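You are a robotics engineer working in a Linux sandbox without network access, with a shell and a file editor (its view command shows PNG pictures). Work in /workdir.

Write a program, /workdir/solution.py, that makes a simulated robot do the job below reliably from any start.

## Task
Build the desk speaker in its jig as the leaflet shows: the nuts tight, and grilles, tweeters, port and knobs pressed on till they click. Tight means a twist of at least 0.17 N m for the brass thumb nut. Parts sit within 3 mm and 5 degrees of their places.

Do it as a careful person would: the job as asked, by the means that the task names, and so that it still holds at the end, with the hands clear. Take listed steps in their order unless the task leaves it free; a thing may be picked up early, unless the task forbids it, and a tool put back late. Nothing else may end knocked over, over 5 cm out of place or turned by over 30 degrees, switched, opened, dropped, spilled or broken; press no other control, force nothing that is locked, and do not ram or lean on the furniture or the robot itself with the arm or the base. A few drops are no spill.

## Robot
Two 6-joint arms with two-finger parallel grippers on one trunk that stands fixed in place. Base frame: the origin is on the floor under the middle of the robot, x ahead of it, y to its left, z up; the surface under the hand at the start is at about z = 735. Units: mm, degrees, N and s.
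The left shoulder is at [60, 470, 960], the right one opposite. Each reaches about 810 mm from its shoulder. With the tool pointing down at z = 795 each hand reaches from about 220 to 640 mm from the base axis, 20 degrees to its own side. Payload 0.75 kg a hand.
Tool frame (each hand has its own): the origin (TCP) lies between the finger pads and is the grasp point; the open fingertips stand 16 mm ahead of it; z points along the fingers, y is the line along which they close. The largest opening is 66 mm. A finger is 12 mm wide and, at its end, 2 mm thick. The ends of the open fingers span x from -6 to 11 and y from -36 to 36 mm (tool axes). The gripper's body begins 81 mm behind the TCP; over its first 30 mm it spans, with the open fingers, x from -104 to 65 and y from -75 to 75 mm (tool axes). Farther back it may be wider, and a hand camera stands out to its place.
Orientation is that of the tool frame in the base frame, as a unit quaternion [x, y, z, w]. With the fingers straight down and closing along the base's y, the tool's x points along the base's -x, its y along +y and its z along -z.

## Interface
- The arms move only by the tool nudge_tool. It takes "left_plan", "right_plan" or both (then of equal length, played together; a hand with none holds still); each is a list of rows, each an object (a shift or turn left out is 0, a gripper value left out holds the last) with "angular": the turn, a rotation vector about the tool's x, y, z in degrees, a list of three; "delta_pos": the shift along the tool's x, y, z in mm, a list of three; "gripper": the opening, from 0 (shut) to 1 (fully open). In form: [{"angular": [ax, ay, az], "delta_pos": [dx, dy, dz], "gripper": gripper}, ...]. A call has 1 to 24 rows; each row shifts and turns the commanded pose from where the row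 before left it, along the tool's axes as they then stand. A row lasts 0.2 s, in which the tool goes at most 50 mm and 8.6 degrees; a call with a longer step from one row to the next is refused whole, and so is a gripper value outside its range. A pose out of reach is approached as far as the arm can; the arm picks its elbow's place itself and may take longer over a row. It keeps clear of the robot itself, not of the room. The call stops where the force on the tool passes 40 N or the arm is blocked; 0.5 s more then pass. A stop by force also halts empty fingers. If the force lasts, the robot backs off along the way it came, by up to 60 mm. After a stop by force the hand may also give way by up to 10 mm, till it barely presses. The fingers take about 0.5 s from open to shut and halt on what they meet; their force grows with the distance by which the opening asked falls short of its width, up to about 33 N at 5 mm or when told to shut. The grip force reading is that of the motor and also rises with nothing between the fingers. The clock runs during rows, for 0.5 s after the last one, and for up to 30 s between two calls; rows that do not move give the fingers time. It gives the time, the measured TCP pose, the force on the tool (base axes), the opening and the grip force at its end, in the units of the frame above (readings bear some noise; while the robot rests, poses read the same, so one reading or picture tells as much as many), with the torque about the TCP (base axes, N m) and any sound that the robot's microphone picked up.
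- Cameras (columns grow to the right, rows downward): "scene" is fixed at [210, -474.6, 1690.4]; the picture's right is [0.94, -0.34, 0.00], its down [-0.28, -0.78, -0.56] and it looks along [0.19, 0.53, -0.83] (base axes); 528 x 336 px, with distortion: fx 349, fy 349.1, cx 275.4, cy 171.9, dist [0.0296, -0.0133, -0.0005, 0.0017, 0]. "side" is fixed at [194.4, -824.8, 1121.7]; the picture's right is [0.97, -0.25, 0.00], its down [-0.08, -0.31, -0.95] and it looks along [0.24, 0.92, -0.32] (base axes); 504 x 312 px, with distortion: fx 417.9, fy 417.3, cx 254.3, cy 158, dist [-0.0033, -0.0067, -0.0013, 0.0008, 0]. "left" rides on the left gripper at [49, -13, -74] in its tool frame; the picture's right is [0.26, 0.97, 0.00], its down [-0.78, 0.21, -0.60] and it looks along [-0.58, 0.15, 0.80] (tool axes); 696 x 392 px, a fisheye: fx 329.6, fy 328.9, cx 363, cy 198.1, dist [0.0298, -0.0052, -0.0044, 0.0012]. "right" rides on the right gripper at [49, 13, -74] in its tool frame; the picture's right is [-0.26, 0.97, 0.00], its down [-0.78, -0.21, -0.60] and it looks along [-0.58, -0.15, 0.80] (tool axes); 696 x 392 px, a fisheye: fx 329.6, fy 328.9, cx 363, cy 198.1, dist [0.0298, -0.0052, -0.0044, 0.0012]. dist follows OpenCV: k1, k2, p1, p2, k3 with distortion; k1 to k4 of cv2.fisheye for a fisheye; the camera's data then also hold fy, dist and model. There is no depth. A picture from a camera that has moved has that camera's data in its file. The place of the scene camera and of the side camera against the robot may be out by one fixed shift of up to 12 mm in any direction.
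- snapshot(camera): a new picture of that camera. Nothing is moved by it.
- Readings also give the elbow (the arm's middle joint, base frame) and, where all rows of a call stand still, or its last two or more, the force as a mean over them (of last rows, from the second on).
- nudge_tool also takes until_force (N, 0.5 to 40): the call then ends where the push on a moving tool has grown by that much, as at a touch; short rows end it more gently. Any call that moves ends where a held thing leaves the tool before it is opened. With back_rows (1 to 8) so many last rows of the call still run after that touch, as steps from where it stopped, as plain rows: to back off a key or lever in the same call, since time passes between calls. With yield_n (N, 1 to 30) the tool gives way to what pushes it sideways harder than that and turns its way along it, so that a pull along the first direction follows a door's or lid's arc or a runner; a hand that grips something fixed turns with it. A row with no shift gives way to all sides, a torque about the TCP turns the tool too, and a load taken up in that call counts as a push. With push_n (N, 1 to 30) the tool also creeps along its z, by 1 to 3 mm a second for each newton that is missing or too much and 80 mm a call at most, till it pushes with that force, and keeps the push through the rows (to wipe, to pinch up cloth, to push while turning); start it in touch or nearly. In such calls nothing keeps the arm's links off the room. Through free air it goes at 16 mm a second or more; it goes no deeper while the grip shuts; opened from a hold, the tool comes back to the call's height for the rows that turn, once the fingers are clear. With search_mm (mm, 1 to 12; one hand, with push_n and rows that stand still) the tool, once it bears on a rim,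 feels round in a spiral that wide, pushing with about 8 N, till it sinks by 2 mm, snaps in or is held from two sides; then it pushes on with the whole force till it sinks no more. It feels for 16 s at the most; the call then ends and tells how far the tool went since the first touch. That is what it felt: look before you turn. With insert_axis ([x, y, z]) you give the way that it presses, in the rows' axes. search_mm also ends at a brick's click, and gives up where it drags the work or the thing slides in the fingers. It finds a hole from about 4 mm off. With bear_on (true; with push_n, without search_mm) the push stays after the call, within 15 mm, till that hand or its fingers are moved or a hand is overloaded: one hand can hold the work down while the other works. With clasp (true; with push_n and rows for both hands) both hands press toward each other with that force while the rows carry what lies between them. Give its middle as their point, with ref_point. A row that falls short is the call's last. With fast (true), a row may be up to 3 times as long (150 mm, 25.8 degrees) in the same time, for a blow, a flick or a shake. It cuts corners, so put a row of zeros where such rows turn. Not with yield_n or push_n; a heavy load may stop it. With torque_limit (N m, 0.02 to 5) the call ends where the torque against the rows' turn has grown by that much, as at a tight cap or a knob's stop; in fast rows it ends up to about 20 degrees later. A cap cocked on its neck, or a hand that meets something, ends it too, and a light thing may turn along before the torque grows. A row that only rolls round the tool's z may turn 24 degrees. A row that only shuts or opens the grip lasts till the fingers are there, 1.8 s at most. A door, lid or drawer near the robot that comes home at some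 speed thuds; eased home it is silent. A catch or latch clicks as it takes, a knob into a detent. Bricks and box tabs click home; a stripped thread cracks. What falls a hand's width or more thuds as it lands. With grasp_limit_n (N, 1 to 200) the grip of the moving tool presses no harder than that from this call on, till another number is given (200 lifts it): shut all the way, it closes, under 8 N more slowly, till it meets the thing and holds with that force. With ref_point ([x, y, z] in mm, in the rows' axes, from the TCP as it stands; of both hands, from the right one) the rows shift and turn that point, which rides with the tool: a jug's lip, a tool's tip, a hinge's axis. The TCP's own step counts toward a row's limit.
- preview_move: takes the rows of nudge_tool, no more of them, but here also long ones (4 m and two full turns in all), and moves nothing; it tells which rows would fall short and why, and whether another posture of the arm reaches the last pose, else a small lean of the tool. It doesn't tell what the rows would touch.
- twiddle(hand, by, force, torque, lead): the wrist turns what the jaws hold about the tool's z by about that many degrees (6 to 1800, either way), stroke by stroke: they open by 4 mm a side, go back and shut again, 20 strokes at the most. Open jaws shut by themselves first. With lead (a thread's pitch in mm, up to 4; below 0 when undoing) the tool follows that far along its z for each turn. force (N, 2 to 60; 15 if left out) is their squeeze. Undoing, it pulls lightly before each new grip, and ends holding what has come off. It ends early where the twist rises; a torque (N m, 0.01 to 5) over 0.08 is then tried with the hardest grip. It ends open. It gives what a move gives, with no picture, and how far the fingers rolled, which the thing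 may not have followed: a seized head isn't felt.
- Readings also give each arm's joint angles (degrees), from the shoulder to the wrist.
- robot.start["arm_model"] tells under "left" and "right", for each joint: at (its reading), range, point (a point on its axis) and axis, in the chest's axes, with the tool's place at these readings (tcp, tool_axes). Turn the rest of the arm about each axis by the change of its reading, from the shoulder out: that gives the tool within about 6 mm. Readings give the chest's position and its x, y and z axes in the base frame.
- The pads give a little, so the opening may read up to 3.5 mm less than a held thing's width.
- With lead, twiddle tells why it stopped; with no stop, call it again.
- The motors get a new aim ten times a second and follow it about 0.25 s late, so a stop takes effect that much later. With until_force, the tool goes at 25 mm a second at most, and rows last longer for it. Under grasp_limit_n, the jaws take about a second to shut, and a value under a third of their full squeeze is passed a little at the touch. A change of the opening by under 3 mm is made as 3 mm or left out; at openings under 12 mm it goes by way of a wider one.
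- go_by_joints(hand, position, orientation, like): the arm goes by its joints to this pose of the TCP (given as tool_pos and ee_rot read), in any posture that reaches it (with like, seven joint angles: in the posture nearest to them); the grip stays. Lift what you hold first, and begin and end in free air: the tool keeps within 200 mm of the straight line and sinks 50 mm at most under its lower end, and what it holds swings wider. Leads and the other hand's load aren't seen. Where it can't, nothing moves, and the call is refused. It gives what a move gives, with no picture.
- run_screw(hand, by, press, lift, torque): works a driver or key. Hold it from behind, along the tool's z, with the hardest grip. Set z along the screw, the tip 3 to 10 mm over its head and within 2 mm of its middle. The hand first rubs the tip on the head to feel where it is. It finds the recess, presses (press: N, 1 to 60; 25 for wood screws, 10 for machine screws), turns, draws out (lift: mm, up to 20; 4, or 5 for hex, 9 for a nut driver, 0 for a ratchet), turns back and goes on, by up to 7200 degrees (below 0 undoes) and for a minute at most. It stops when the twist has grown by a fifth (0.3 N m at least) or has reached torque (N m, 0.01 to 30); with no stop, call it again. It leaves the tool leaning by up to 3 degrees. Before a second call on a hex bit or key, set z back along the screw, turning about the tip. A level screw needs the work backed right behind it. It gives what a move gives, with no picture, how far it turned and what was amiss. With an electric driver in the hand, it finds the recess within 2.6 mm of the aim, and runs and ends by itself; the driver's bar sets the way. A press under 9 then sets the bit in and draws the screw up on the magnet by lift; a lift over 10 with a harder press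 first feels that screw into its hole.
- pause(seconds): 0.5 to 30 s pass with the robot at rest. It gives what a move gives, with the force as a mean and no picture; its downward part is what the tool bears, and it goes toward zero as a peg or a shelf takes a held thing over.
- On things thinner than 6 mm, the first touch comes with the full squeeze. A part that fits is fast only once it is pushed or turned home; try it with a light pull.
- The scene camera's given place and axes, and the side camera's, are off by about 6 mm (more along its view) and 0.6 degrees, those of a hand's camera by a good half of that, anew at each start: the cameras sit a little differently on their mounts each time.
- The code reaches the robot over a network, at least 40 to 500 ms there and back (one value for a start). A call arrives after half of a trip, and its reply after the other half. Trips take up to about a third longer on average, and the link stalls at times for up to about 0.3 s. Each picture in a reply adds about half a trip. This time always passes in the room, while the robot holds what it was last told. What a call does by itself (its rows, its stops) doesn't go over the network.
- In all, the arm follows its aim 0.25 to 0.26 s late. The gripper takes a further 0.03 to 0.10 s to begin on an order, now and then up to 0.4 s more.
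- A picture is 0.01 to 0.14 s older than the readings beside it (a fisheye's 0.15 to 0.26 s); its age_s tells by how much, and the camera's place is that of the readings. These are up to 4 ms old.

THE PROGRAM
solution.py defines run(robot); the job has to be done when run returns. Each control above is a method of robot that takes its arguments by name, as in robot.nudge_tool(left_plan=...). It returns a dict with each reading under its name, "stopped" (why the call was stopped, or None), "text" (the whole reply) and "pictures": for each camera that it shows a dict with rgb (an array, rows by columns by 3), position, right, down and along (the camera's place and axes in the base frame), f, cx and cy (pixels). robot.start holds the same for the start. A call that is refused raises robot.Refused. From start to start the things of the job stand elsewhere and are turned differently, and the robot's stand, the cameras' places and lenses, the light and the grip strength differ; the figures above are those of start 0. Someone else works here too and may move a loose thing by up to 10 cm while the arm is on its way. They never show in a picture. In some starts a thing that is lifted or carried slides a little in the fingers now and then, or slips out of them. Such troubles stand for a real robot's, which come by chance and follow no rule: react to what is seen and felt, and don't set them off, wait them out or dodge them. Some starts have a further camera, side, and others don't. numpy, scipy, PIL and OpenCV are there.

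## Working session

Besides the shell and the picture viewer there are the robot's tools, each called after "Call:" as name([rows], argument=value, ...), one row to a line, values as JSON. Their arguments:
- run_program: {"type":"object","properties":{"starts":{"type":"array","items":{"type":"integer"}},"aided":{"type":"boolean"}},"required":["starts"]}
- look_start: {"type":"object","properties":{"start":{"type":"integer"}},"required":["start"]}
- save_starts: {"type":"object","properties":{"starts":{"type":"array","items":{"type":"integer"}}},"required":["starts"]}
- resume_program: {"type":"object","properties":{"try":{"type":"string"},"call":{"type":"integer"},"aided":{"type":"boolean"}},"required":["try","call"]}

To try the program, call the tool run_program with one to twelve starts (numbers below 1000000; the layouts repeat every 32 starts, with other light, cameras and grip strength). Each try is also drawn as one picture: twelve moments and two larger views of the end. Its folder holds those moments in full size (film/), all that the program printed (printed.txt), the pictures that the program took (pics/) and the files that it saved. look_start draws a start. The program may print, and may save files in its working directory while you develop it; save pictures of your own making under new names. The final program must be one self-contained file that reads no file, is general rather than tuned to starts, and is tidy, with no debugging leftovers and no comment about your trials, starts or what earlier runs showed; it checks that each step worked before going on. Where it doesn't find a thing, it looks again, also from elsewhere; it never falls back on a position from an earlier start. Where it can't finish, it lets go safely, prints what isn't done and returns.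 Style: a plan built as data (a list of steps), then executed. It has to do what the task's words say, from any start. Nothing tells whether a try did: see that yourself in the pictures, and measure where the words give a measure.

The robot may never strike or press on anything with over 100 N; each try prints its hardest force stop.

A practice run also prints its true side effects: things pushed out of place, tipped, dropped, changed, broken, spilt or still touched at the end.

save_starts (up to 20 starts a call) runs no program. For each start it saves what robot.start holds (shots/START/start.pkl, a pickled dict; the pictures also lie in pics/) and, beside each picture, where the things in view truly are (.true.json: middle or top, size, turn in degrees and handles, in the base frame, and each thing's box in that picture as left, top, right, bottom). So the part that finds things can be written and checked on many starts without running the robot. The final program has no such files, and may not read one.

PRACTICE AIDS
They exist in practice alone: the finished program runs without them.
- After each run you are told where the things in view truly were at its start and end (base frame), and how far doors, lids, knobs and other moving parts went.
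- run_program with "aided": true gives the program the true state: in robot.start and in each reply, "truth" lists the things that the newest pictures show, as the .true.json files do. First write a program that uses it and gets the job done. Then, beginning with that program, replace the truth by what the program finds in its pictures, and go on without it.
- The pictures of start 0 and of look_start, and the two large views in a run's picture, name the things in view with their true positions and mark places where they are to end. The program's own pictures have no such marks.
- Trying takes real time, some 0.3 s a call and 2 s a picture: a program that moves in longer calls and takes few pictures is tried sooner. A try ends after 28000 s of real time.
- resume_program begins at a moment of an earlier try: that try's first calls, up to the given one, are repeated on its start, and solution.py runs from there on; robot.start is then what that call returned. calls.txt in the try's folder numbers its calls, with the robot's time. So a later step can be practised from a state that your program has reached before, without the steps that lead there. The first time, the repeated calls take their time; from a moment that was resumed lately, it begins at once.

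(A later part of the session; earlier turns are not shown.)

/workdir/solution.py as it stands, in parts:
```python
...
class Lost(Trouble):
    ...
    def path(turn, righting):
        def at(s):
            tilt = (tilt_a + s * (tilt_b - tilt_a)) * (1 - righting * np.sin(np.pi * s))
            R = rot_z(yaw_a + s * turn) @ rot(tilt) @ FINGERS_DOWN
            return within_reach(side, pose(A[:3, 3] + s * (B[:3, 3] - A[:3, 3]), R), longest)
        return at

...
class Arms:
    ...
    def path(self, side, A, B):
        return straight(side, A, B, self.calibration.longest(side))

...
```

Call:
run_program(starts=[2000,2001,2002,2003,2004,2005,2006,2007,2008,2009])

```text
start 2000: the program ran to its end; ended at 2097 s after 984 calls; force stops 0; side effects: none; picture: runs/026_start2000/film.png
truly, at the start (base frame, mm): battery pack middle [357.0, 44.0, 744.0], turned -6.0 degrees; control amplifier middle [336.0, -33.0, 775.0], turned 164.0 degrees; ply divider middle [548.0, 185.0, 770.0], turned -90.0 degrees; damping pad middle [544.0, 387.0, 749.0], turned -104.0 degrees; ply divider middle [592.0, 185.0, 770.0], turned -90.0 degrees; damping pad middle [545.0, 297.0, 749.0], turned -84.0 degrees; front baffle middle [410.0, 258.0, 759.0], turned -90.0 degrees; full range driver middle [586.0, -457.0, 751.0], turned -72.0 degrees; full range driver middle [374.0, -366.0, 751.0], turned 37.0 degrees; brass thumb nut middle [353.0, -125.0, 741.0], turned 148.0 degrees; brass thumb nut middle [495.0, -268.0, 741.0], turned -100.0 degrees; brass thumb nut middle [515.0, -418.0, 741.0], turned 60.0 degrees; brass thumb nut middle [451.0, -381.0, 741.0], turned 143.0 degrees; driver grille middle [328.0, -512.0, 742.0], turned 7.0 degrees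; driver grille middle [583.0, -536.0, 742.0], turned 2.0 degrees; small tweeter middle [349.0, -263.0, 747.0], turned 156.0 degrees
truly, at the end (base frame, mm): battery pack middle [453.0, -71.0, 753.0], turned 91.0 degrees; control amplifier middle [510.0, -71.0, 784.0], turned -90.0 degrees; ply divider middle [479.0, -113.0, 774.0], turned 0.0 degrees; damping pad middle [476.0, 14.0, 758.0], turned -89.0 degrees; ply divider middle [479.0, -29.0, 774.0], turned 0.0 degrees; damping pad middle [480.0, -156.0, 758.0], turned 90.0 degrees; front baffle middle [479.0, -71.0, 809.0], turned -90.0 degrees; full range driver middle [461.0, 7.0, 807.0], turned 49.0 degrees; full range driver middle [461.0, -149.0, 807.0], turned 67.0 degrees; brass thumb nut middle [429.0, 49.0, 820.0], turned 132.0 degrees; brass thumb nut middle [529.0, 49.0, 820.0], turned 141.0 degrees; brass thumb nut middle [429.0, -191.0, 820.0], turned 132.0 degrees; brass thumb nut middle [529.0, -191.0, 820.0], turned -128.0 degrees; driver grille middle [461.0, -149.0, 822.0], turned 62.0 degrees; driver grille middle [461.0, 7.0, 822.0], turned 17.0 degrees; small tweeter middle [517.0, 7.0, 814.0], turned -115.0 degrees

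start 2001: the program ran to its end; ended at 2160 s after 1098 calls; force stops 0; side effects: none; picture: runs/026_start2001/film.png
truly, at the start (base frame, mm): battery pack middle [400.0, -66.0, 744.0], turned -128.0 degrees; control amplifier middle [410.0, 107.0, 775.0], turned -109.0 degrees; ply divider middle [598.0, 285.0, 770.0], turned -90.0 degrees; damping pad middle [590.0, 490.0, 749.0], turned -97.0 degrees; ply divider middle [642.0, 285.0, 770.0], turned -90.0 degrees; damping pad middle [615.0, 393.0, 749.0], turned -98.0 degrees; front baffle middle [460.0, 358.0, 759.0], turned -90.0 degrees; full range driver middle [465.0, -294.0, 751.0], turned -9.0 degrees; full range driver middle [405.0, -454.0, 751.0], turned 156.0 degrees; brass thumb nut middle [636.0, -310.0, 741.0], turned -134.0 degrees; brass thumb nut middle [584.0, -437.0, 741.0], turned 47.0 degrees; brass thumb nut middle [542.0, -375.0, 741.0], turned 153.0 degrees; driver grille middle [624.0, -226.0, 742.0], turned 30.0 degrees; driver grille middle [364.0, -283.0, 742.0], turned 95.0 degrees; small tweeter middle [658.0, -83.0, 747.0], turned 12.0 degrees; small tweeter middle [544.0, -227.0, 747.0], turned 37.0 degrees
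truly, at the end (base frame, mm): battery pack middle [503.0, 31.0, 753.0], turned 90.0 degrees; control amplifier middle [560.0, 31.0, 784.0], turned -89.0 degrees; ply divider middle [529.0, -12.0, 774.0], turned 0.0 degrees; damping pad middle [528.0, 115.0, 758.0], turned -89.0 degrees; ply divider middle [529.0, 72.0, 774.0], turned 0.0 degrees; damping pad middle [529.0, -54.0, 758.0], turned 90.0 degrees; front baffle middle [529.0, 31.0, 809.0], turned -90.0 degrees; full range driver middle [510.0, 109.0, 807.0], turned 36.0 degrees; full range driver middle [511.0, -47.0, 807.0], turned -66.0 degrees; brass thumb nut middle [479.0, 150.0, 820.0], turned 83.0 degrees; brass thumb nut middle [579.0, -90.0, 820.0], turned -153.0 degrees; brass thumb nut middle [479.0, -90.0, 820.0], turned 107.0 degrees; brass thumb nut middle [579.0, 150.0, 820.0], turned 126.0 degrees; driver grille middle [511.0, -47.0, 822.0], turned 46.0 degrees; driver grille middle [511.0, 109.0, 822.0], turned 145.0 degrees; small tweeter middle [567.0, -47.0, 814.0], turned -17.0 degrees

start 2002: the program ran to its end; ended at 1825 s after 839 calls; force stops 0; side effects: none; picture: runs/026_start2002/film.png
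truly, at the start (base frame, mm): battery pack middle [299.0, 113.0, 744.0], turned 156.0 degrees; control amplifier middle [360.0, -70.0, 775.0], turned 92.0 degrees; ply divider middle [548.0, 235.0, 770.0], turned -90.0 degrees; damping pad middle [549.0, 452.0, 749.0], turned -117.0 degrees; ply divider middle [592.0, 235.0, 770.0], turned -90.0 degrees; damping pad middle [536.0, 362.0, 749.0], turned -85.0 degrees; front baffle middle [410.0, 308.0, 759.0], turned -90.0 degrees; full range driver middle [301.0, -267.0, 751.0], turned 174.0 degrees; full range driver middle [523.0, -368.0, 751.0], turned 120.0 degrees; brass thumb nut middle [374.0, -243.0, 741.0], turned -89.0 degrees; brass thumb nut middle [395.0, -342.0, 741.0], turned -175.0 degrees; brass thumb nut middle [377.0, -174.0, 741.0], turned -68.0 degrees; brass thumb nut middle [274.0, -60.0, 741.0], turned 149.0 degrees; driver grille middle [552.0, -225.0, 742.0], turned -120.0 degrees; driver grille middle [448.0, -251.0, 742.0], turned 97.0 degrees; small tweeter middle [285.0, 0.0, 747.0], turned 139.0 degrees
truly, at the end (base frame, mm): battery pack middle [454.0, -20.0, 753.0], turned 90.0 degrees; control amplifier middle [510.0, -20.0, 784.0], turned -89.0 degrees; ply divider middle [479.0, 21.0, 774.0], turned 0.0 degrees; damping pad middle [479.0, 64.0, 758.0], turned -90.0 degrees; ply divider middle [479.0, -62.0, 774.0], turned 0.0 degrees; damping pad middle [479.0, -105.0, 758.0], turned 90.0 degrees; front baffle middle [478.0, -20.0, 809.0], turned -90.0 degrees; full range driver middle [460.0, -99.0, 807.0], turned 173.0 degrees; full range driver middle [460.0, 58.0, 807.0], turned -116.0 degrees; brass thumb nut middle [429.0, -141.0, 820.0], turned -54.0 degrees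; brass thumb nut middle [529.0, -141.0, 820.0], turned -102.0 degrees; brass thumb nut middle [529.0, 99.0, 820.0], turned -88.0 degrees; brass thumb nut middle [429.0, 99.0, 820.0], turned 139.0 degrees; driver grille middle [460.0, 58.0, 822.0], turned -150.0 degrees; driver grille middle [460.0, -98.0, 822.0], turned 112.0 degrees; small tweeter middle [516.0, 58.0, 814.0], turned -131.0 degrees

start 2003: the program ran to its end; ended at 2153 s after 1150 calls; force stops 0; side effects: none; picture: runs/026_start2003/film.png
truly, at the start (base frame, mm): battery pack middle [368.0, 321.0, 744.0], turned 76.0 degrees; control amplifier middle [390.0, 156.0, 775.0], turned -137.0 degrees; ply divider middle [598.0, 335.0, 770.0], turned -90.0 degrees; damping pad middle [610.0, 529.0, 749.0], turned -64.0 degrees; ply divider middle [642.0, 335.0, 770.0], turned -90.0 degrees; damping pad middle [610.0, 448.0, 749.0], turned -86.0 degrees; front baffle middle [460.0, 408.0, 759.0], turned -90.0 degrees; full range driver middle [470.0, -133.0, 751.0], turned -134.0 degrees; full range driver middle [355.0, -93.0, 751.0], turned 163.0 degrees; brass thumb nut middle [550.0, -189.0, 741.0], turned -91.0 degrees; brass thumb nut middle [380.0, -184.0, 741.0], turned -104.0 degrees; brass thumb nut middle [634.0, 45.0, 741.0], turned 80.0 degrees; brass thumb nut middle [554.0, -342.0, 741.0], turned -87.0 degrees; driver grille middle [660.0, -394.0, 742.0], turned -77.0 degrees; driver grille middle [544.0, -253.0, 742.0], turned -77.0 degrees; small tweeter middle [448.0, -274.0, 747.0], turned -78.0 degrees
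truly, at the end (base frame, mm): battery pack middle [503.0, 80.0, 753.0], turned -90.0 degrees; control amplifier middle [560.0, 79.0, 784.0], turned -89.0 degrees; ply divider middle [529.0, 37.0, 774.0], turned 0.0 degrees; damping pad middle [528.0, 164.0, 758.0], turned -89.0 degrees; ply divider middle [529.0, 121.0, 774.0], turned 0.0 degrees; damping pad middle [528.0, -5.0, 758.0], turned 90.0 degrees; front baffle middle [529.0, 79.0, 809.0], turned -90.0 degrees; full range driver middle [511.0, 2.0, 807.0], turned 168.0 degrees; full range driver middle [511.0, 157.0, 807.0], turned -167.0 degrees; brass thumb nut middle [579.0, 199.0, 820.0], turned -137.0 degrees; brass thumb nut middle [579.0, -41.0, 820.0], turned 165.0 degrees; brass thumb nut middle [479.0, 199.0, 820.0], turned 65.0 degrees; brass thumb nut middle [479.0, -41.0, 820.0], turned -96.0 degrees; driver grille middle [511.0, 1.0, 822.0], turned 7.0 degrees; driver grille middle [511.0, 157.0, 822.0], turned -16.0 degrees; small tweeter middle [567.0, 158.0, 814.0], turned -18.0 degrees

start 2004: the program ran to its end; ended at 2111 s after 964 calls; force stops 0; side effects: none; picture: runs/026_start2004/film.png
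truly, at the start (base frame, mm): battery pack middle [307.0, 322.0, 744.0], turned -19.0 degrees; control amplifier middle [334.0, 128.0, 775.0], turned -162.0 degrees; ply divider middle [548.0, 335.0, 770.0], turned -90.0 degrees; damping pad middle [570.0, 533.0, 749.0], turned -168.0 degrees; ply divider middle [592.0, 335.0, 770.0], turned -90.0 degrees; damping pad middle [568.0, 438.0, 749.0], turned -92.0 degrees; front baffle middle [410.0, 408.0, 759.0], turned -90.0 degrees; full range driver middle [512.0, -107.0, 751.0], turned 10.0 degrees; full range driver middle [431.0, -285.0, 751.0], turned -31.0 degrees; brass thumb nut middle [608.0, -153.0, 741.0], turned -76.0 degrees; brass thumb nut middle [378.0, 15.0, 741.0], turned 90.0 degrees; brass thumb nut middle [591.0, 2.0, 741.0], turned -164.0 degrees; brass thumb nut middle [344.0, -165.0, 741.0], turned 23.0 degrees; driver grille middle [339.0, -49.0, 742.0], turned 87.0 degrees; driver grille middle [551.0, -279.0, 742.0], turned -136.0 degrees; small tweeter middle [276.0, 26.0, 747.0], turned 79.0 degrees
truly, at the end (base frame, mm): battery pack middle [454.0, 79.0, 753.0], turned 90.0 degrees; control amplifier middle [510.0, 79.0, 784.0], turned -91.0 degrees; ply divider middle [480.0, 38.0, 774.0], turned 0.0 degrees; damping pad middle [479.0, 164.0, 758.0], turned 91.0 degrees; ply divider middle [479.0, 122.0, 774.0], turned 0.0 degrees; damping pad middle [480.0, -5.0, 758.0], turned 90.0 degrees; front baffle middle [480.0, 79.0, 809.0], turned -90.0 degrees; full range driver middle [462.0, 1.0, 807.0], turned -4.0 degrees; full range driver middle [461.0, 157.0, 807.0], turned 14.0 degrees; brass thumb nut middle [529.0, -40.0, 820.0], turned -6.0 degrees; brass thumb nut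 middle [529.0, 200.0, 820.0], turned -31.0 degrees; brass thumb nut middle [429.0, 200.0, 820.0], turned -129.0 degrees; brass thumb nut middle [429.0, -40.0, 820.0], turned 38.0 degrees; driver grille middle [462.0, 157.0, 822.0], turned 73.0 degrees; driver grille middle [462.0, 1.0, 822.0], turned -166.0 degrees; small tweeter middle [518.0, 157.0, 814.0], turned 169.0 degrees

start 2005: the program ran to its end; ended at 2260 s after 1089 calls; force stops 0; side effects: none; picture: runs/026_start2005/film.png
truly, at the start (base frame, mm): battery pack middle [292.0, 120.0, 744.0], turned -111.0 degrees; control amplifier middle [357.0, 29.0, 775.0], turned -101.0 degrees; ply divider middle [548.0, 185.0, 770.0], turned -90.0 degrees; damping pad middle [549.0, 398.0, 749.0], turned -92.0 degrees; ply divider middle [592.0, 185.0, 770.0], turned -90.0 degrees; damping pad middle [549.0, 319.0, 749.0], turned -107.0 degrees; front baffle middle [410.0, 258.0, 759.0], turned -90.0 degrees; full range driver middle [323.0, -436.0, 751.0], turned -110.0 degrees; full range driver middle [421.0, -389.0, 751.0], turned 6.0 degrees; brass thumb nut middle [308.0, -140.0, 741.0], turned 155.0 degrees; brass thumb nut middle [599.0, -56.0, 741.0], turned 18.0 degrees; brass thumb nut middle [369.0, -123.0, 741.0], turned 33.0 degrees; brass thumb nut middle [601.0, -250.0, 741.0], turned 158.0 degrees; driver grille middle [388.0, -534.0, 742.0], turned 81.0 degrees; driver grille middle [408.0, -271.0, 742.0], turned 126.0 degrees; small tweeter middle [611.0, -573.0, 747.0], turned -76.0 degrees
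truly, at the end (base frame, mm): battery pack middle [454.0, -70.0, 753.0], turned -90.0 degrees; control amplifier middle [511.0, -71.0, 784.0], turned -90.0 degrees; ply divider middle [480.0, -113.0, 774.0], turned 0.0 degrees; damping pad middle [478.0, 14.0, 758.0], turned -90.0 degrees; ply divider middle [480.0, -28.0, 774.0], turned 0.0 degrees; damping pad middle [480.0, -155.0, 758.0], turned 90.0 degrees; front baffle middle [481.0, -71.0, 809.0], turned -90.0 degrees; full range driver middle [463.0, -149.0, 807.0], turned -65.0 degrees; full range driver middle [463.0, 7.0, 807.0], turned -24.0 degrees; brass thumb nut middle [430.0, 50.0, 820.0], turned 171.0 degrees; brass thumb nut middle [430.0, -190.0, 820.0], turned -5.0 degrees; brass thumb nut middle [530.0, 50.0, 820.0], turned -41.0 degrees; brass thumb nut middle [530.0, -190.0, 820.0], turned 157.0 degrees; driver grille middle [463.0, -149.0, 822.0], turned 141.0 degrees; driver grille middle [462.0, 7.0, 822.0], turned 68.0 degrees; small tweeter middle [519.0, -149.0, 814.0], turned 44.0 degrees

start 2006: the program ran to its end; ended at 1827 s after 970 calls; force stops 0; side effects: none; picture: runs/026_start2006/film.png
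truly, at the start (base frame, mm): battery pack middle [336.0, 215.0, 744.0], turned -120.0 degrees; control amplifier middle [343.0, 59.0, 775.0], turned 154.0 degrees; ply divider middle [548.0, 335.0, 770.0], turned -90.0 degrees; damping pad middle [567.0, 546.0, 749.0], turned -131.0 degrees; ply divider middle [592.0, 335.0, 770.0], turned -90.0 degrees; damping pad middle [566.0, 458.0, 749.0], turned -89.0 degrees; front baffle middle [410.0, 408.0, 759.0], turned -90.0 degrees; full range driver middle [492.0, -116.0, 751.0], turned 101.0 degrees; full range driver middle [324.0, -383.0, 751.0], turned 81.0 degrees; brass thumb nut middle [591.0, 5.0, 741.0], turned 19.0 degrees; brass thumb nut middle [368.0, -94.0, 741.0], turned -172.0 degrees; brass thumb nut middle [268.0, 14.0, 741.0], turned -116.0 degrees; brass thumb nut middle [313.0, -125.0, 741.0], turned -102.0 degrees; driver grille middle [366.0, -211.0, 742.0], turned 77.0 degrees; driver grille middle [433.0, -303.0, 742.0], turned -144.0 degrees; small tweeter middle [582.0, -272.0, 747.0], turned -163.0 degrees
truly, at the end (base frame, mm): battery pack middle [453.0, 80.0, 753.0], turned -90.0 degrees; control amplifier middle [510.0, 79.0, 784.0], turned -89.0 degrees; ply divider middle [479.0, 37.0, 774.0], turned 0.0 degrees; damping pad middle [478.0, 164.0, 758.0], turned -89.0 degrees; ply divider middle [479.0, 121.0, 774.0], turned 0.0 degrees; damping pad middle [479.0, -6.0, 758.0], turned 91.0 degrees; front baffle middle [479.0, 79.0, 809.0], turned -90.0 degrees; full range driver middle [461.0, 157.0, 807.0], turned 100.0 degrees; full range driver middle [460.0, 1.0, 807.0], turned -9.0 degrees; brass thumb nut middle [529.0, 199.0, 820.0], turned 25.0 degrees; brass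 thumb nut middle [429.0, -41.0, 820.0], turned -156.0 degrees; brass thumb nut middle [429.0, 199.0, 820.0], turned -132.0 degrees; brass thumb nut middle [529.0, -41.0, 820.0], turned -8.0 degrees; driver grille middle [461.0, 157.0, 822.0], turned 108.0 degrees; driver grille middle [461.0, 1.0, 822.0], turned 143.0 degrees; small tweeter middle [517.0, 157.0, 814.0], turned -58.0 degrees

start 2007: the program ran to its end; ended at 3227 s after 1346 calls; force stops 0; side effects: none; picture: runs/026_start2007/film.png
truly, at the start (base frame, mm): battery pack middle [250.0, 385.0, 744.0], turned -81.0 degrees; control amplifier middle [308.0, 62.0, 775.0], turned 124.0 degrees; ply divider middle [498.0, 335.0, 770.0], turned -90.0 degrees; damping pad middle [518.0, 540.0, 749.0], turned -86.0 degrees; ply divider middle [542.0, 335.0, 770.0], turned -90.0 degrees; damping pad middle [510.0, 454.0, 749.0], turned -105.0 degrees; front baffle middle [360.0, 408.0, 759.0], turned -90.0 degrees; full range driver middle [424.0, -163.0, 751.0], turned 40.0 degrees; full range driver middle [541.0, -375.0, 751.0], turned 151.0 degrees; brass thumb nut middle [288.0, 178.0, 741.0], turned 4.0 degrees; brass thumb nut middle [532.0, 152.0, 741.0], turned -160.0 degrees; brass thumb nut middle [301.0, -278.0, 741.0], turned -32.0 degrees; brass thumb nut middle [276.0, -121.0, 741.0], turned -69.0 degrees; driver grille middle [522.0, -172.0, 742.0], turned -120.0 degrees; driver grille middle [417.0, -379.0, 742.0], turned -135.0 degrees; small tweeter middle [348.0, -146.0, 747.0], turned -40.0 degrees
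truly, at the end (base frame, mm): battery pack middle [403.0, 80.0, 753.0], turned 90.0 degrees; control amplifier middle [460.0, 79.0, 784.0], turned -90.0 degrees; ply divider middle [430.0, 37.0, 774.0], turned 0.0 degrees; damping pad middle [430.0, 164.0, 758.0], turned -90.0 degrees; ply divider middle [429.0, 121.0, 774.0], turned 0.0 degrees; damping pad middle [430.0, -5.0, 758.0], turned -90.0 degrees; front baffle middle [429.0, 80.0, 809.0], turned -90.0 degrees; full range driver middle [412.0, 157.0, 807.0], turned -120.0 degrees; full range driver middle [411.0, 2.0, 807.0], turned 148.0 degrees; brass thumb nut middle [379.0, 199.0, 820.0], turned -46.0 degrees; brass thumb nut middle [479.0, 199.0, 820.0], turned -141.0 degrees; brass thumb nut middle [479.0, -41.0, 820.0], turned 116.0 degrees; brass thumb nut middle [379.0, -41.0, 820.0], turned -64.0 degrees; driver grille middle [412.0, 158.0, 822.0], turned -78.0 degrees; driver grille middle [411.0, 2.0, 822.0], turned -14.0 degrees; small tweeter middle [468.0, 157.0, 814.0], turned 51.0 degrees

start 2008: the program ran to its end; ended at 2304 s after 1079 calls; force stops 0; side effects: none; picture: runs/026_start2008/film.png
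truly, at the start (base frame, mm): battery pack middle [327.0, 392.0, 744.0], turned -70.0 degrees; control amplifier middle [401.0, 128.0, 775.0], turned 153.0 degrees; ply divider middle [598.0, 385.0, 770.0], turned -90.0 degrees; damping pad middle [592.0, 583.0, 749.0], turned -120.0 degrees; ply divider middle [642.0, 385.0, 770.0], turned -90.0 degrees; damping pad middle [601.0, 501.0, 749.0], turned -87.0 degrees; front baffle middle [460.0, 458.0, 759.0], turned -90.0 degrees; full range driver middle [387.0, -213.0, 751.0], turned -75.0 degrees; full range driver middle [548.0, -110.0, 751.0], turned 79.0 degrees; brass thumb nut middle [351.0, 298.0, 741.0], turned 73.0 degrees; brass thumb nut middle [367.0, -140.0, 741.0], turned 74.0 degrees; brass thumb nut middle [646.0, 74.0, 741.0], turned -82.0 degrees; brass thumb nut middle [479.0, -53.0, 741.0], turned -30.0 degrees; driver grille middle [632.0, -78.0, 742.0], turned 103.0 degrees; driver grille middle [484.0, -222.0, 742.0], turned -151.0 degrees; small tweeter middle [404.0, 10.0, 747.0], turned 42.0 degrees
truly, at the end (base frame, mm): battery pack middle [503.0, 131.0, 753.0], turned 90.0 degrees; control amplifier middle [560.0, 130.0, 784.0], turned -90.0 degrees; ply divider middle [529.0, 88.0, 774.0], turned 0.0 degrees; damping pad middle [527.0, 45.0, 758.0], turned -90.0 degrees; ply divider middle [529.0, 172.0, 774.0], turned 0.0 degrees; damping pad middle [529.0, 214.0, 758.0], turned -90.0 degrees; front baffle middle [530.0, 129.0, 809.0], turned -90.0 degrees; full range driver middle [512.0, 207.0, 807.0], turned -33.0 degrees; full range driver middle [511.0, 51.0, 807.0], turned 139.0 degrees; brass thumb nut middle [479.0, 250.0, 820.0], turned 25.0 degrees; brass thumb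 nut middle [579.0, 10.0, 820.0], turned 107.0 degrees; brass thumb nut middle [579.0, 250.0, 820.0], turned -143.0 degrees; brass thumb nut middle [479.0, 10.0, 820.0], turned -76.0 degrees; driver grille middle [512.0, 51.0, 822.0], turned 116.0 degrees; driver grille middle [512.0, 207.0, 822.0], turned -107.0 degrees; small tweeter middle [568.0, 207.0, 814.0], turned 87.0 degrees

start 2009: the program ran to its end; ended at 2021 s after 958 calls; force stops 0; side effects: none; picture: runs/026_start2009/film.png
truly, at the start (base frame, mm): battery pack middle [334.0, 289.0, 744.0], turned -5.0 degrees; control amplifier middle [373.0, 152.0, 775.0], turned -80.0 degrees; ply divider middle [598.0, 285.0, 770.0], turned -90.0 degrees; damping pad middle [620.0, 490.0, 749.0], turned 81.0 degrees; ply divider middle [642.0, 285.0, 770.0], turned -90.0 degrees; damping pad middle [588.0, 408.0, 749.0], turned -82.0 degrees; front baffle middle [460.0, 358.0, 759.0], turned -90.0 degrees; full range driver middle [505.0, -166.0, 751.0], turned 55.0 degrees; full range driver middle [359.0, -311.0, 751.0], turned 133.0 degrees; brass thumb nut middle [400.0, -194.0, 741.0], turned -152.0 degrees; brass thumb nut middle [424.0, -33.0, 741.0], turned -106.0 degrees; brass thumb nut middle [642.0, -139.0, 741.0], turned 46.0 degrees; brass thumb nut middle [356.0, -37.0, 741.0], turned -85.0 degrees; driver grille middle [690.0, -405.0, 742.0], turned 180.0 degrees; driver grille middle [525.0, -261.0, 742.0], turned 162.0 degrees; small tweeter middle [584.0, -407.0, 747.0], turned -83.0 degrees
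truly, at the end (base frame, mm): battery pack middle [503.0, 30.0, 753.0], turned 90.0 degrees; control amplifier middle [560.0, 29.0, 784.0], turned -90.0 degrees; ply divider middle [529.0, -13.0, 774.0], turned 0.0 degrees; damping pad middle [529.0, 114.0, 758.0], turned 91.0 degrees; ply divider middle [529.0, 71.0, 774.0], turned 0.0 degrees; damping pad middle [527.0, -55.0, 758.0], turned 90.0 degrees; front baffle middle [529.0, 29.0, 809.0], turned -90.0 degrees; full range driver middle [511.0, 107.0, 807.0], turned 56.0 degrees; full range driver middle [511.0, -49.0, 807.0], turned -106.0 degrees; brass thumb nut middle [479.0, -91.0, 820.0], turned -139.0 degrees; brass thumb nut middle [579.0, 149.0, 820.0], turned 154.0 degrees; brass thumb nut middle [579.0, -91.0, 820.0], turned 30.0 degrees; brass thumb nut middle [479.0, 149.0, 820.0], turned -96.0 degrees; driver grille middle [511.0, -49.0, 822.0], turned -105.0 degrees; driver grille middle [511.0, 107.0, 822.0], turned -153.0 degrees; small tweeter middle [567.0, -48.0, 814.0], turned 6.0 degrees
```

```bash
cd /workdir/runs; cmp ../solution.py 026_start2000/solution.py && echo same; cat 026_start*/printed.txt | wc -c; timeout 25 python3 - <<'E'
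import glob, cv2, numpy as np, os
tiles = []
for d in sorted(glob.glob('026_start*')):
    fs = sorted(glob.glob(d + '/film/*.png'))
    im = cv2.imread(d + '/film.png')[400:600, 960:1280]
    last = [f for f in fs if 'end' not in os.path.basename(f)]
    if d.endswith('2000'): print([os.path.basename(f) for f in fs], cv2.imread(fs[-1]).shape)
    full = cv2.imread(max(fs, key=lambda f: int(''.join(c for c in os.path.basename(f).split('_')[0] if c.isdigit()) or -1)))
    hsv = cv2.cvtColor(full, cv2.COLOR_BGR2HSV)
    m = ((hsv[..., 0] > 11) & (hsv[..., 0] < 24) & (hsv[..., 1] > 80) & (hsv[..., 2] > 170)).astype(np.float32)
    k = full.shape[1] // 14
    y, x = np.unravel_index(cv2.GaussianBlur(m, (0, 0), k / 3).argmax(), m.shape)
    t = cv2.resize(cv2.getRectSubPix(full, (4 * k, 4 * k), (float(x), float(y))), (380, 380), interpolation=cv2.INTER_CUBIC)
    cv2.putText(t, d[-4:], (4, 20), 0, 0.7, (0, 255, 255), 2); tiles.append(t)
cv2.imwrite('/workdir/tmp/ends26.png', np.vstack([np.hstack(tiles[:5]), np.hstack(tiles[5:])]))
E
```

```text
same
0
['00_0s.png', '01_88s.png', '02_136s.png', '03_224s.png', '04_350s.png', '05_490s.png', '06_748s.png', '07_975s.png', '08_1208s.png', '09_1489s.png', '10_1742s.png', '11_2097s.png'] (400, 640, 3)
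```

View /workdir/tmp/ends26.png

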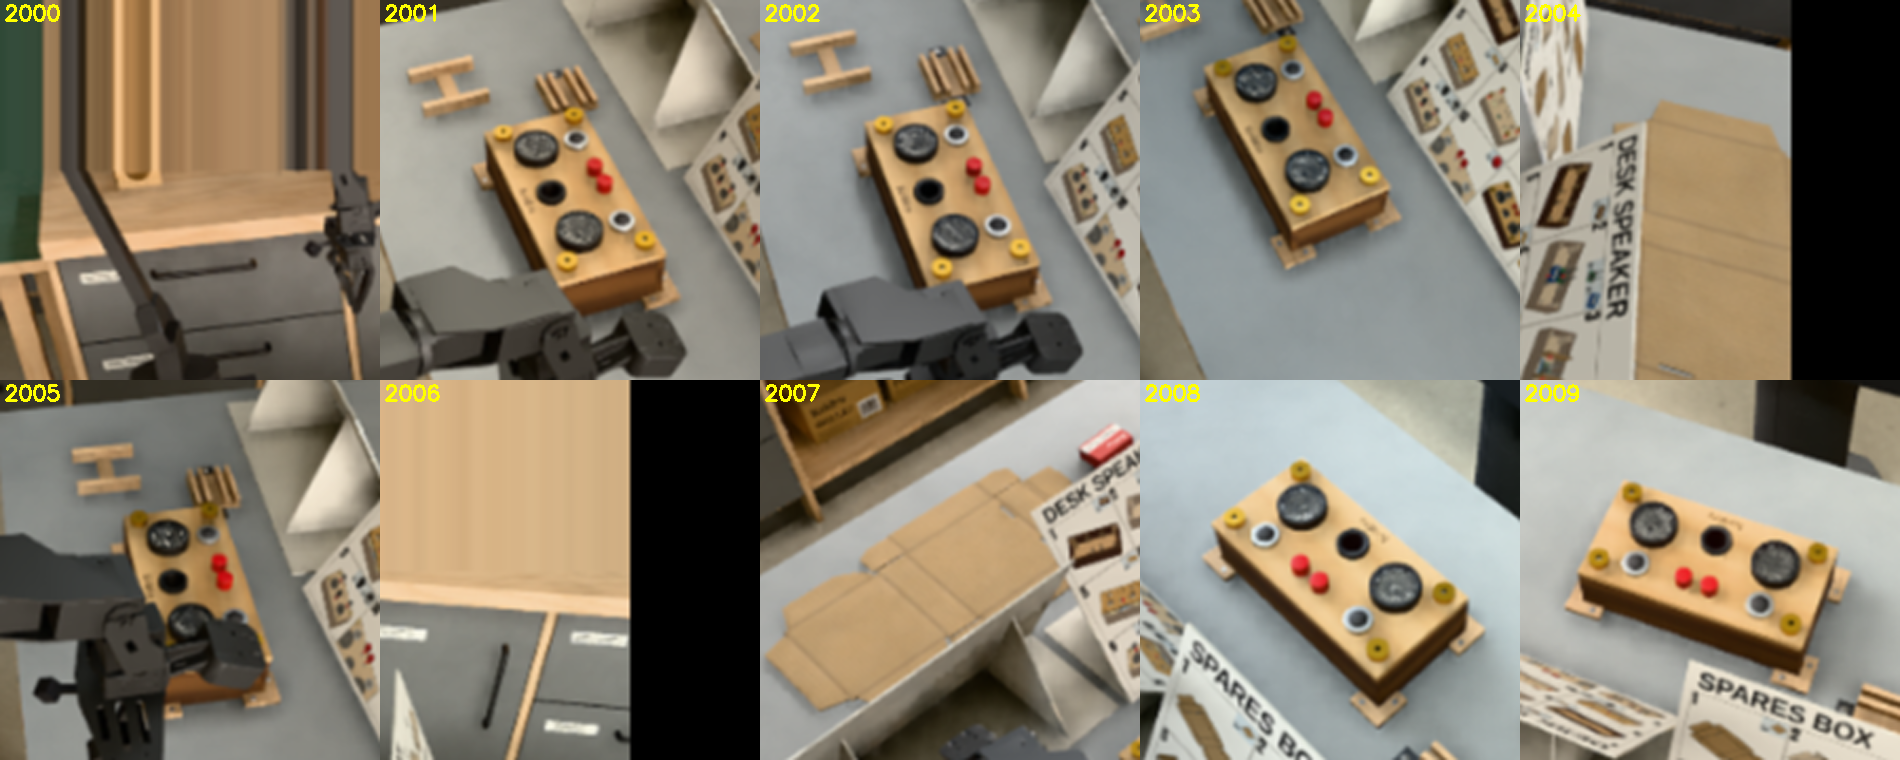

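View /workdir/runs/026_start2007/film.png

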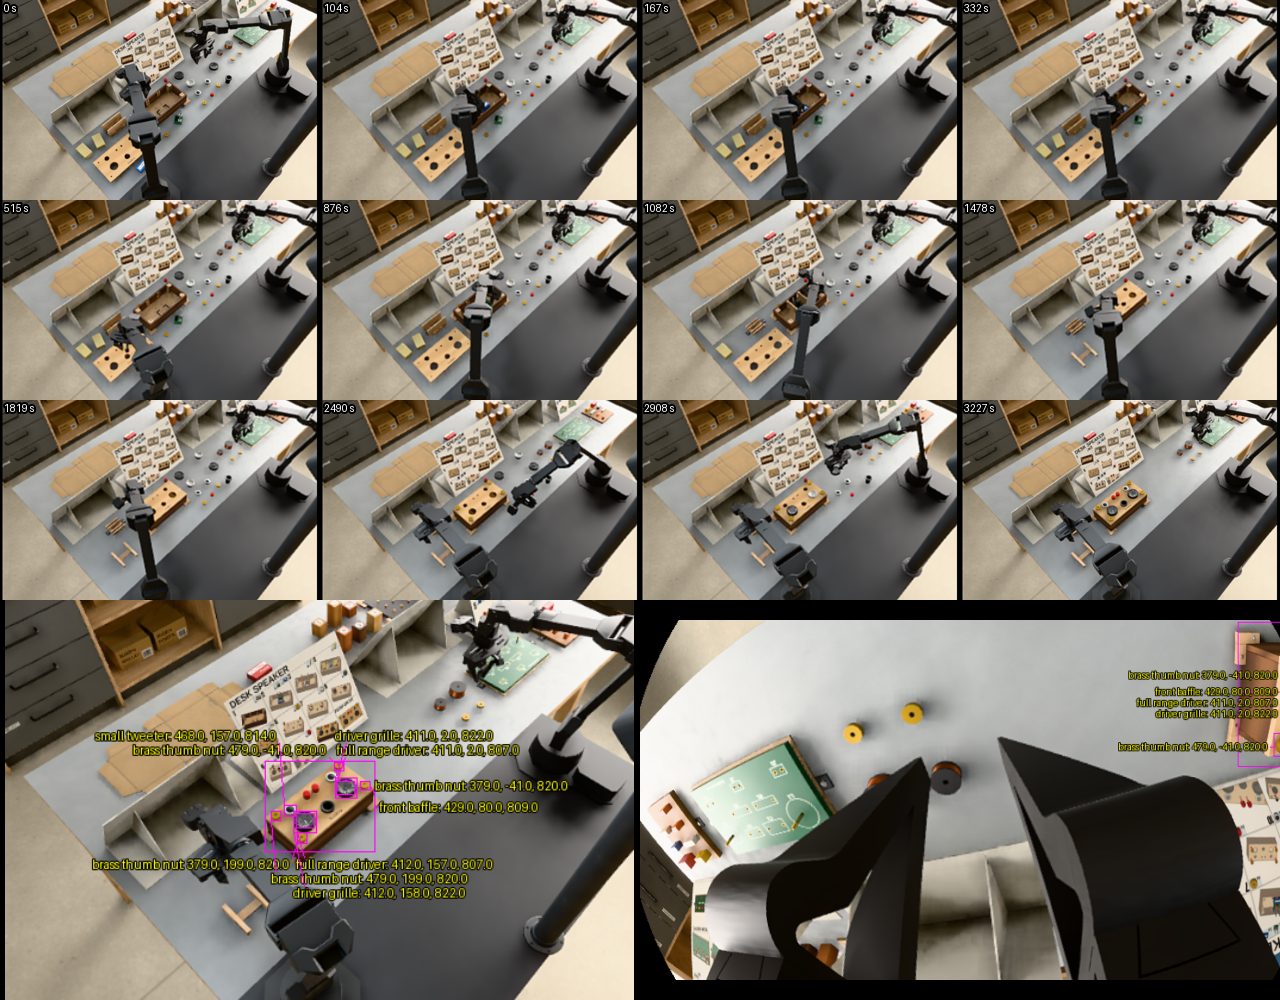

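```bash
cd /workdir/runs; python3 -c "
import glob,cv2,numpy as np
cv2.imwrite('/workdir/tmp/ends26b.png', np.hstack([cv2.imread(sorted(glob.glob(f'026_start{s}/film/*.png'))[-1]) for s in (2000,2004,2006)]))"
```

```text
(no output)
```

View /workdir/tmp/ends26b.png

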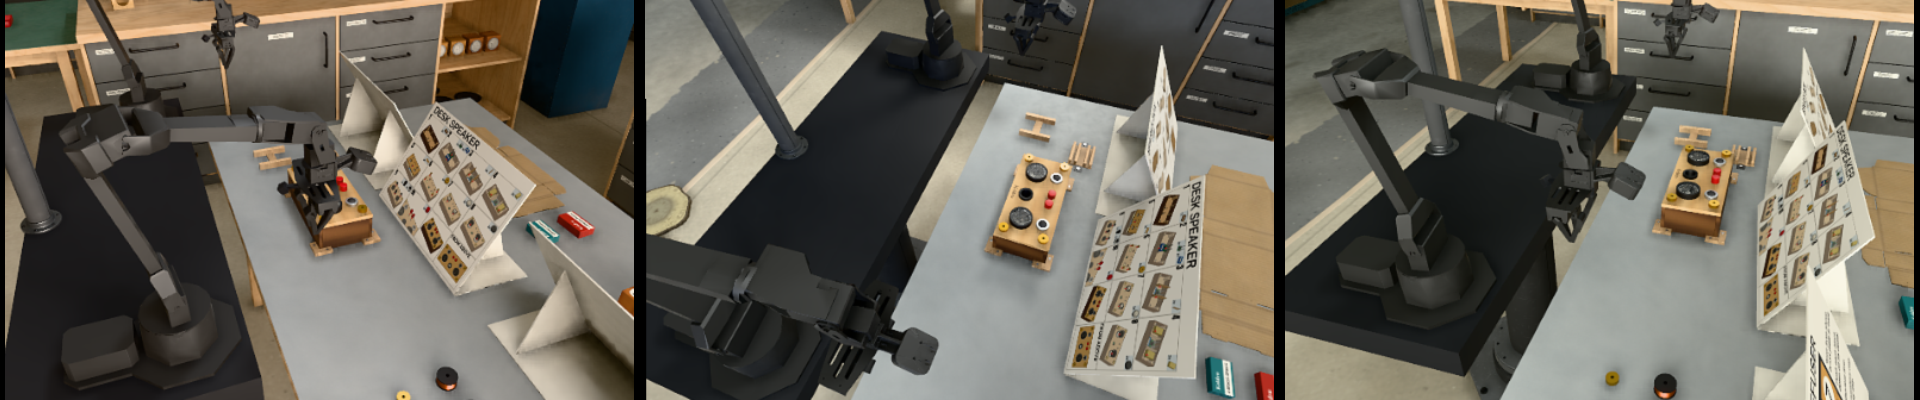

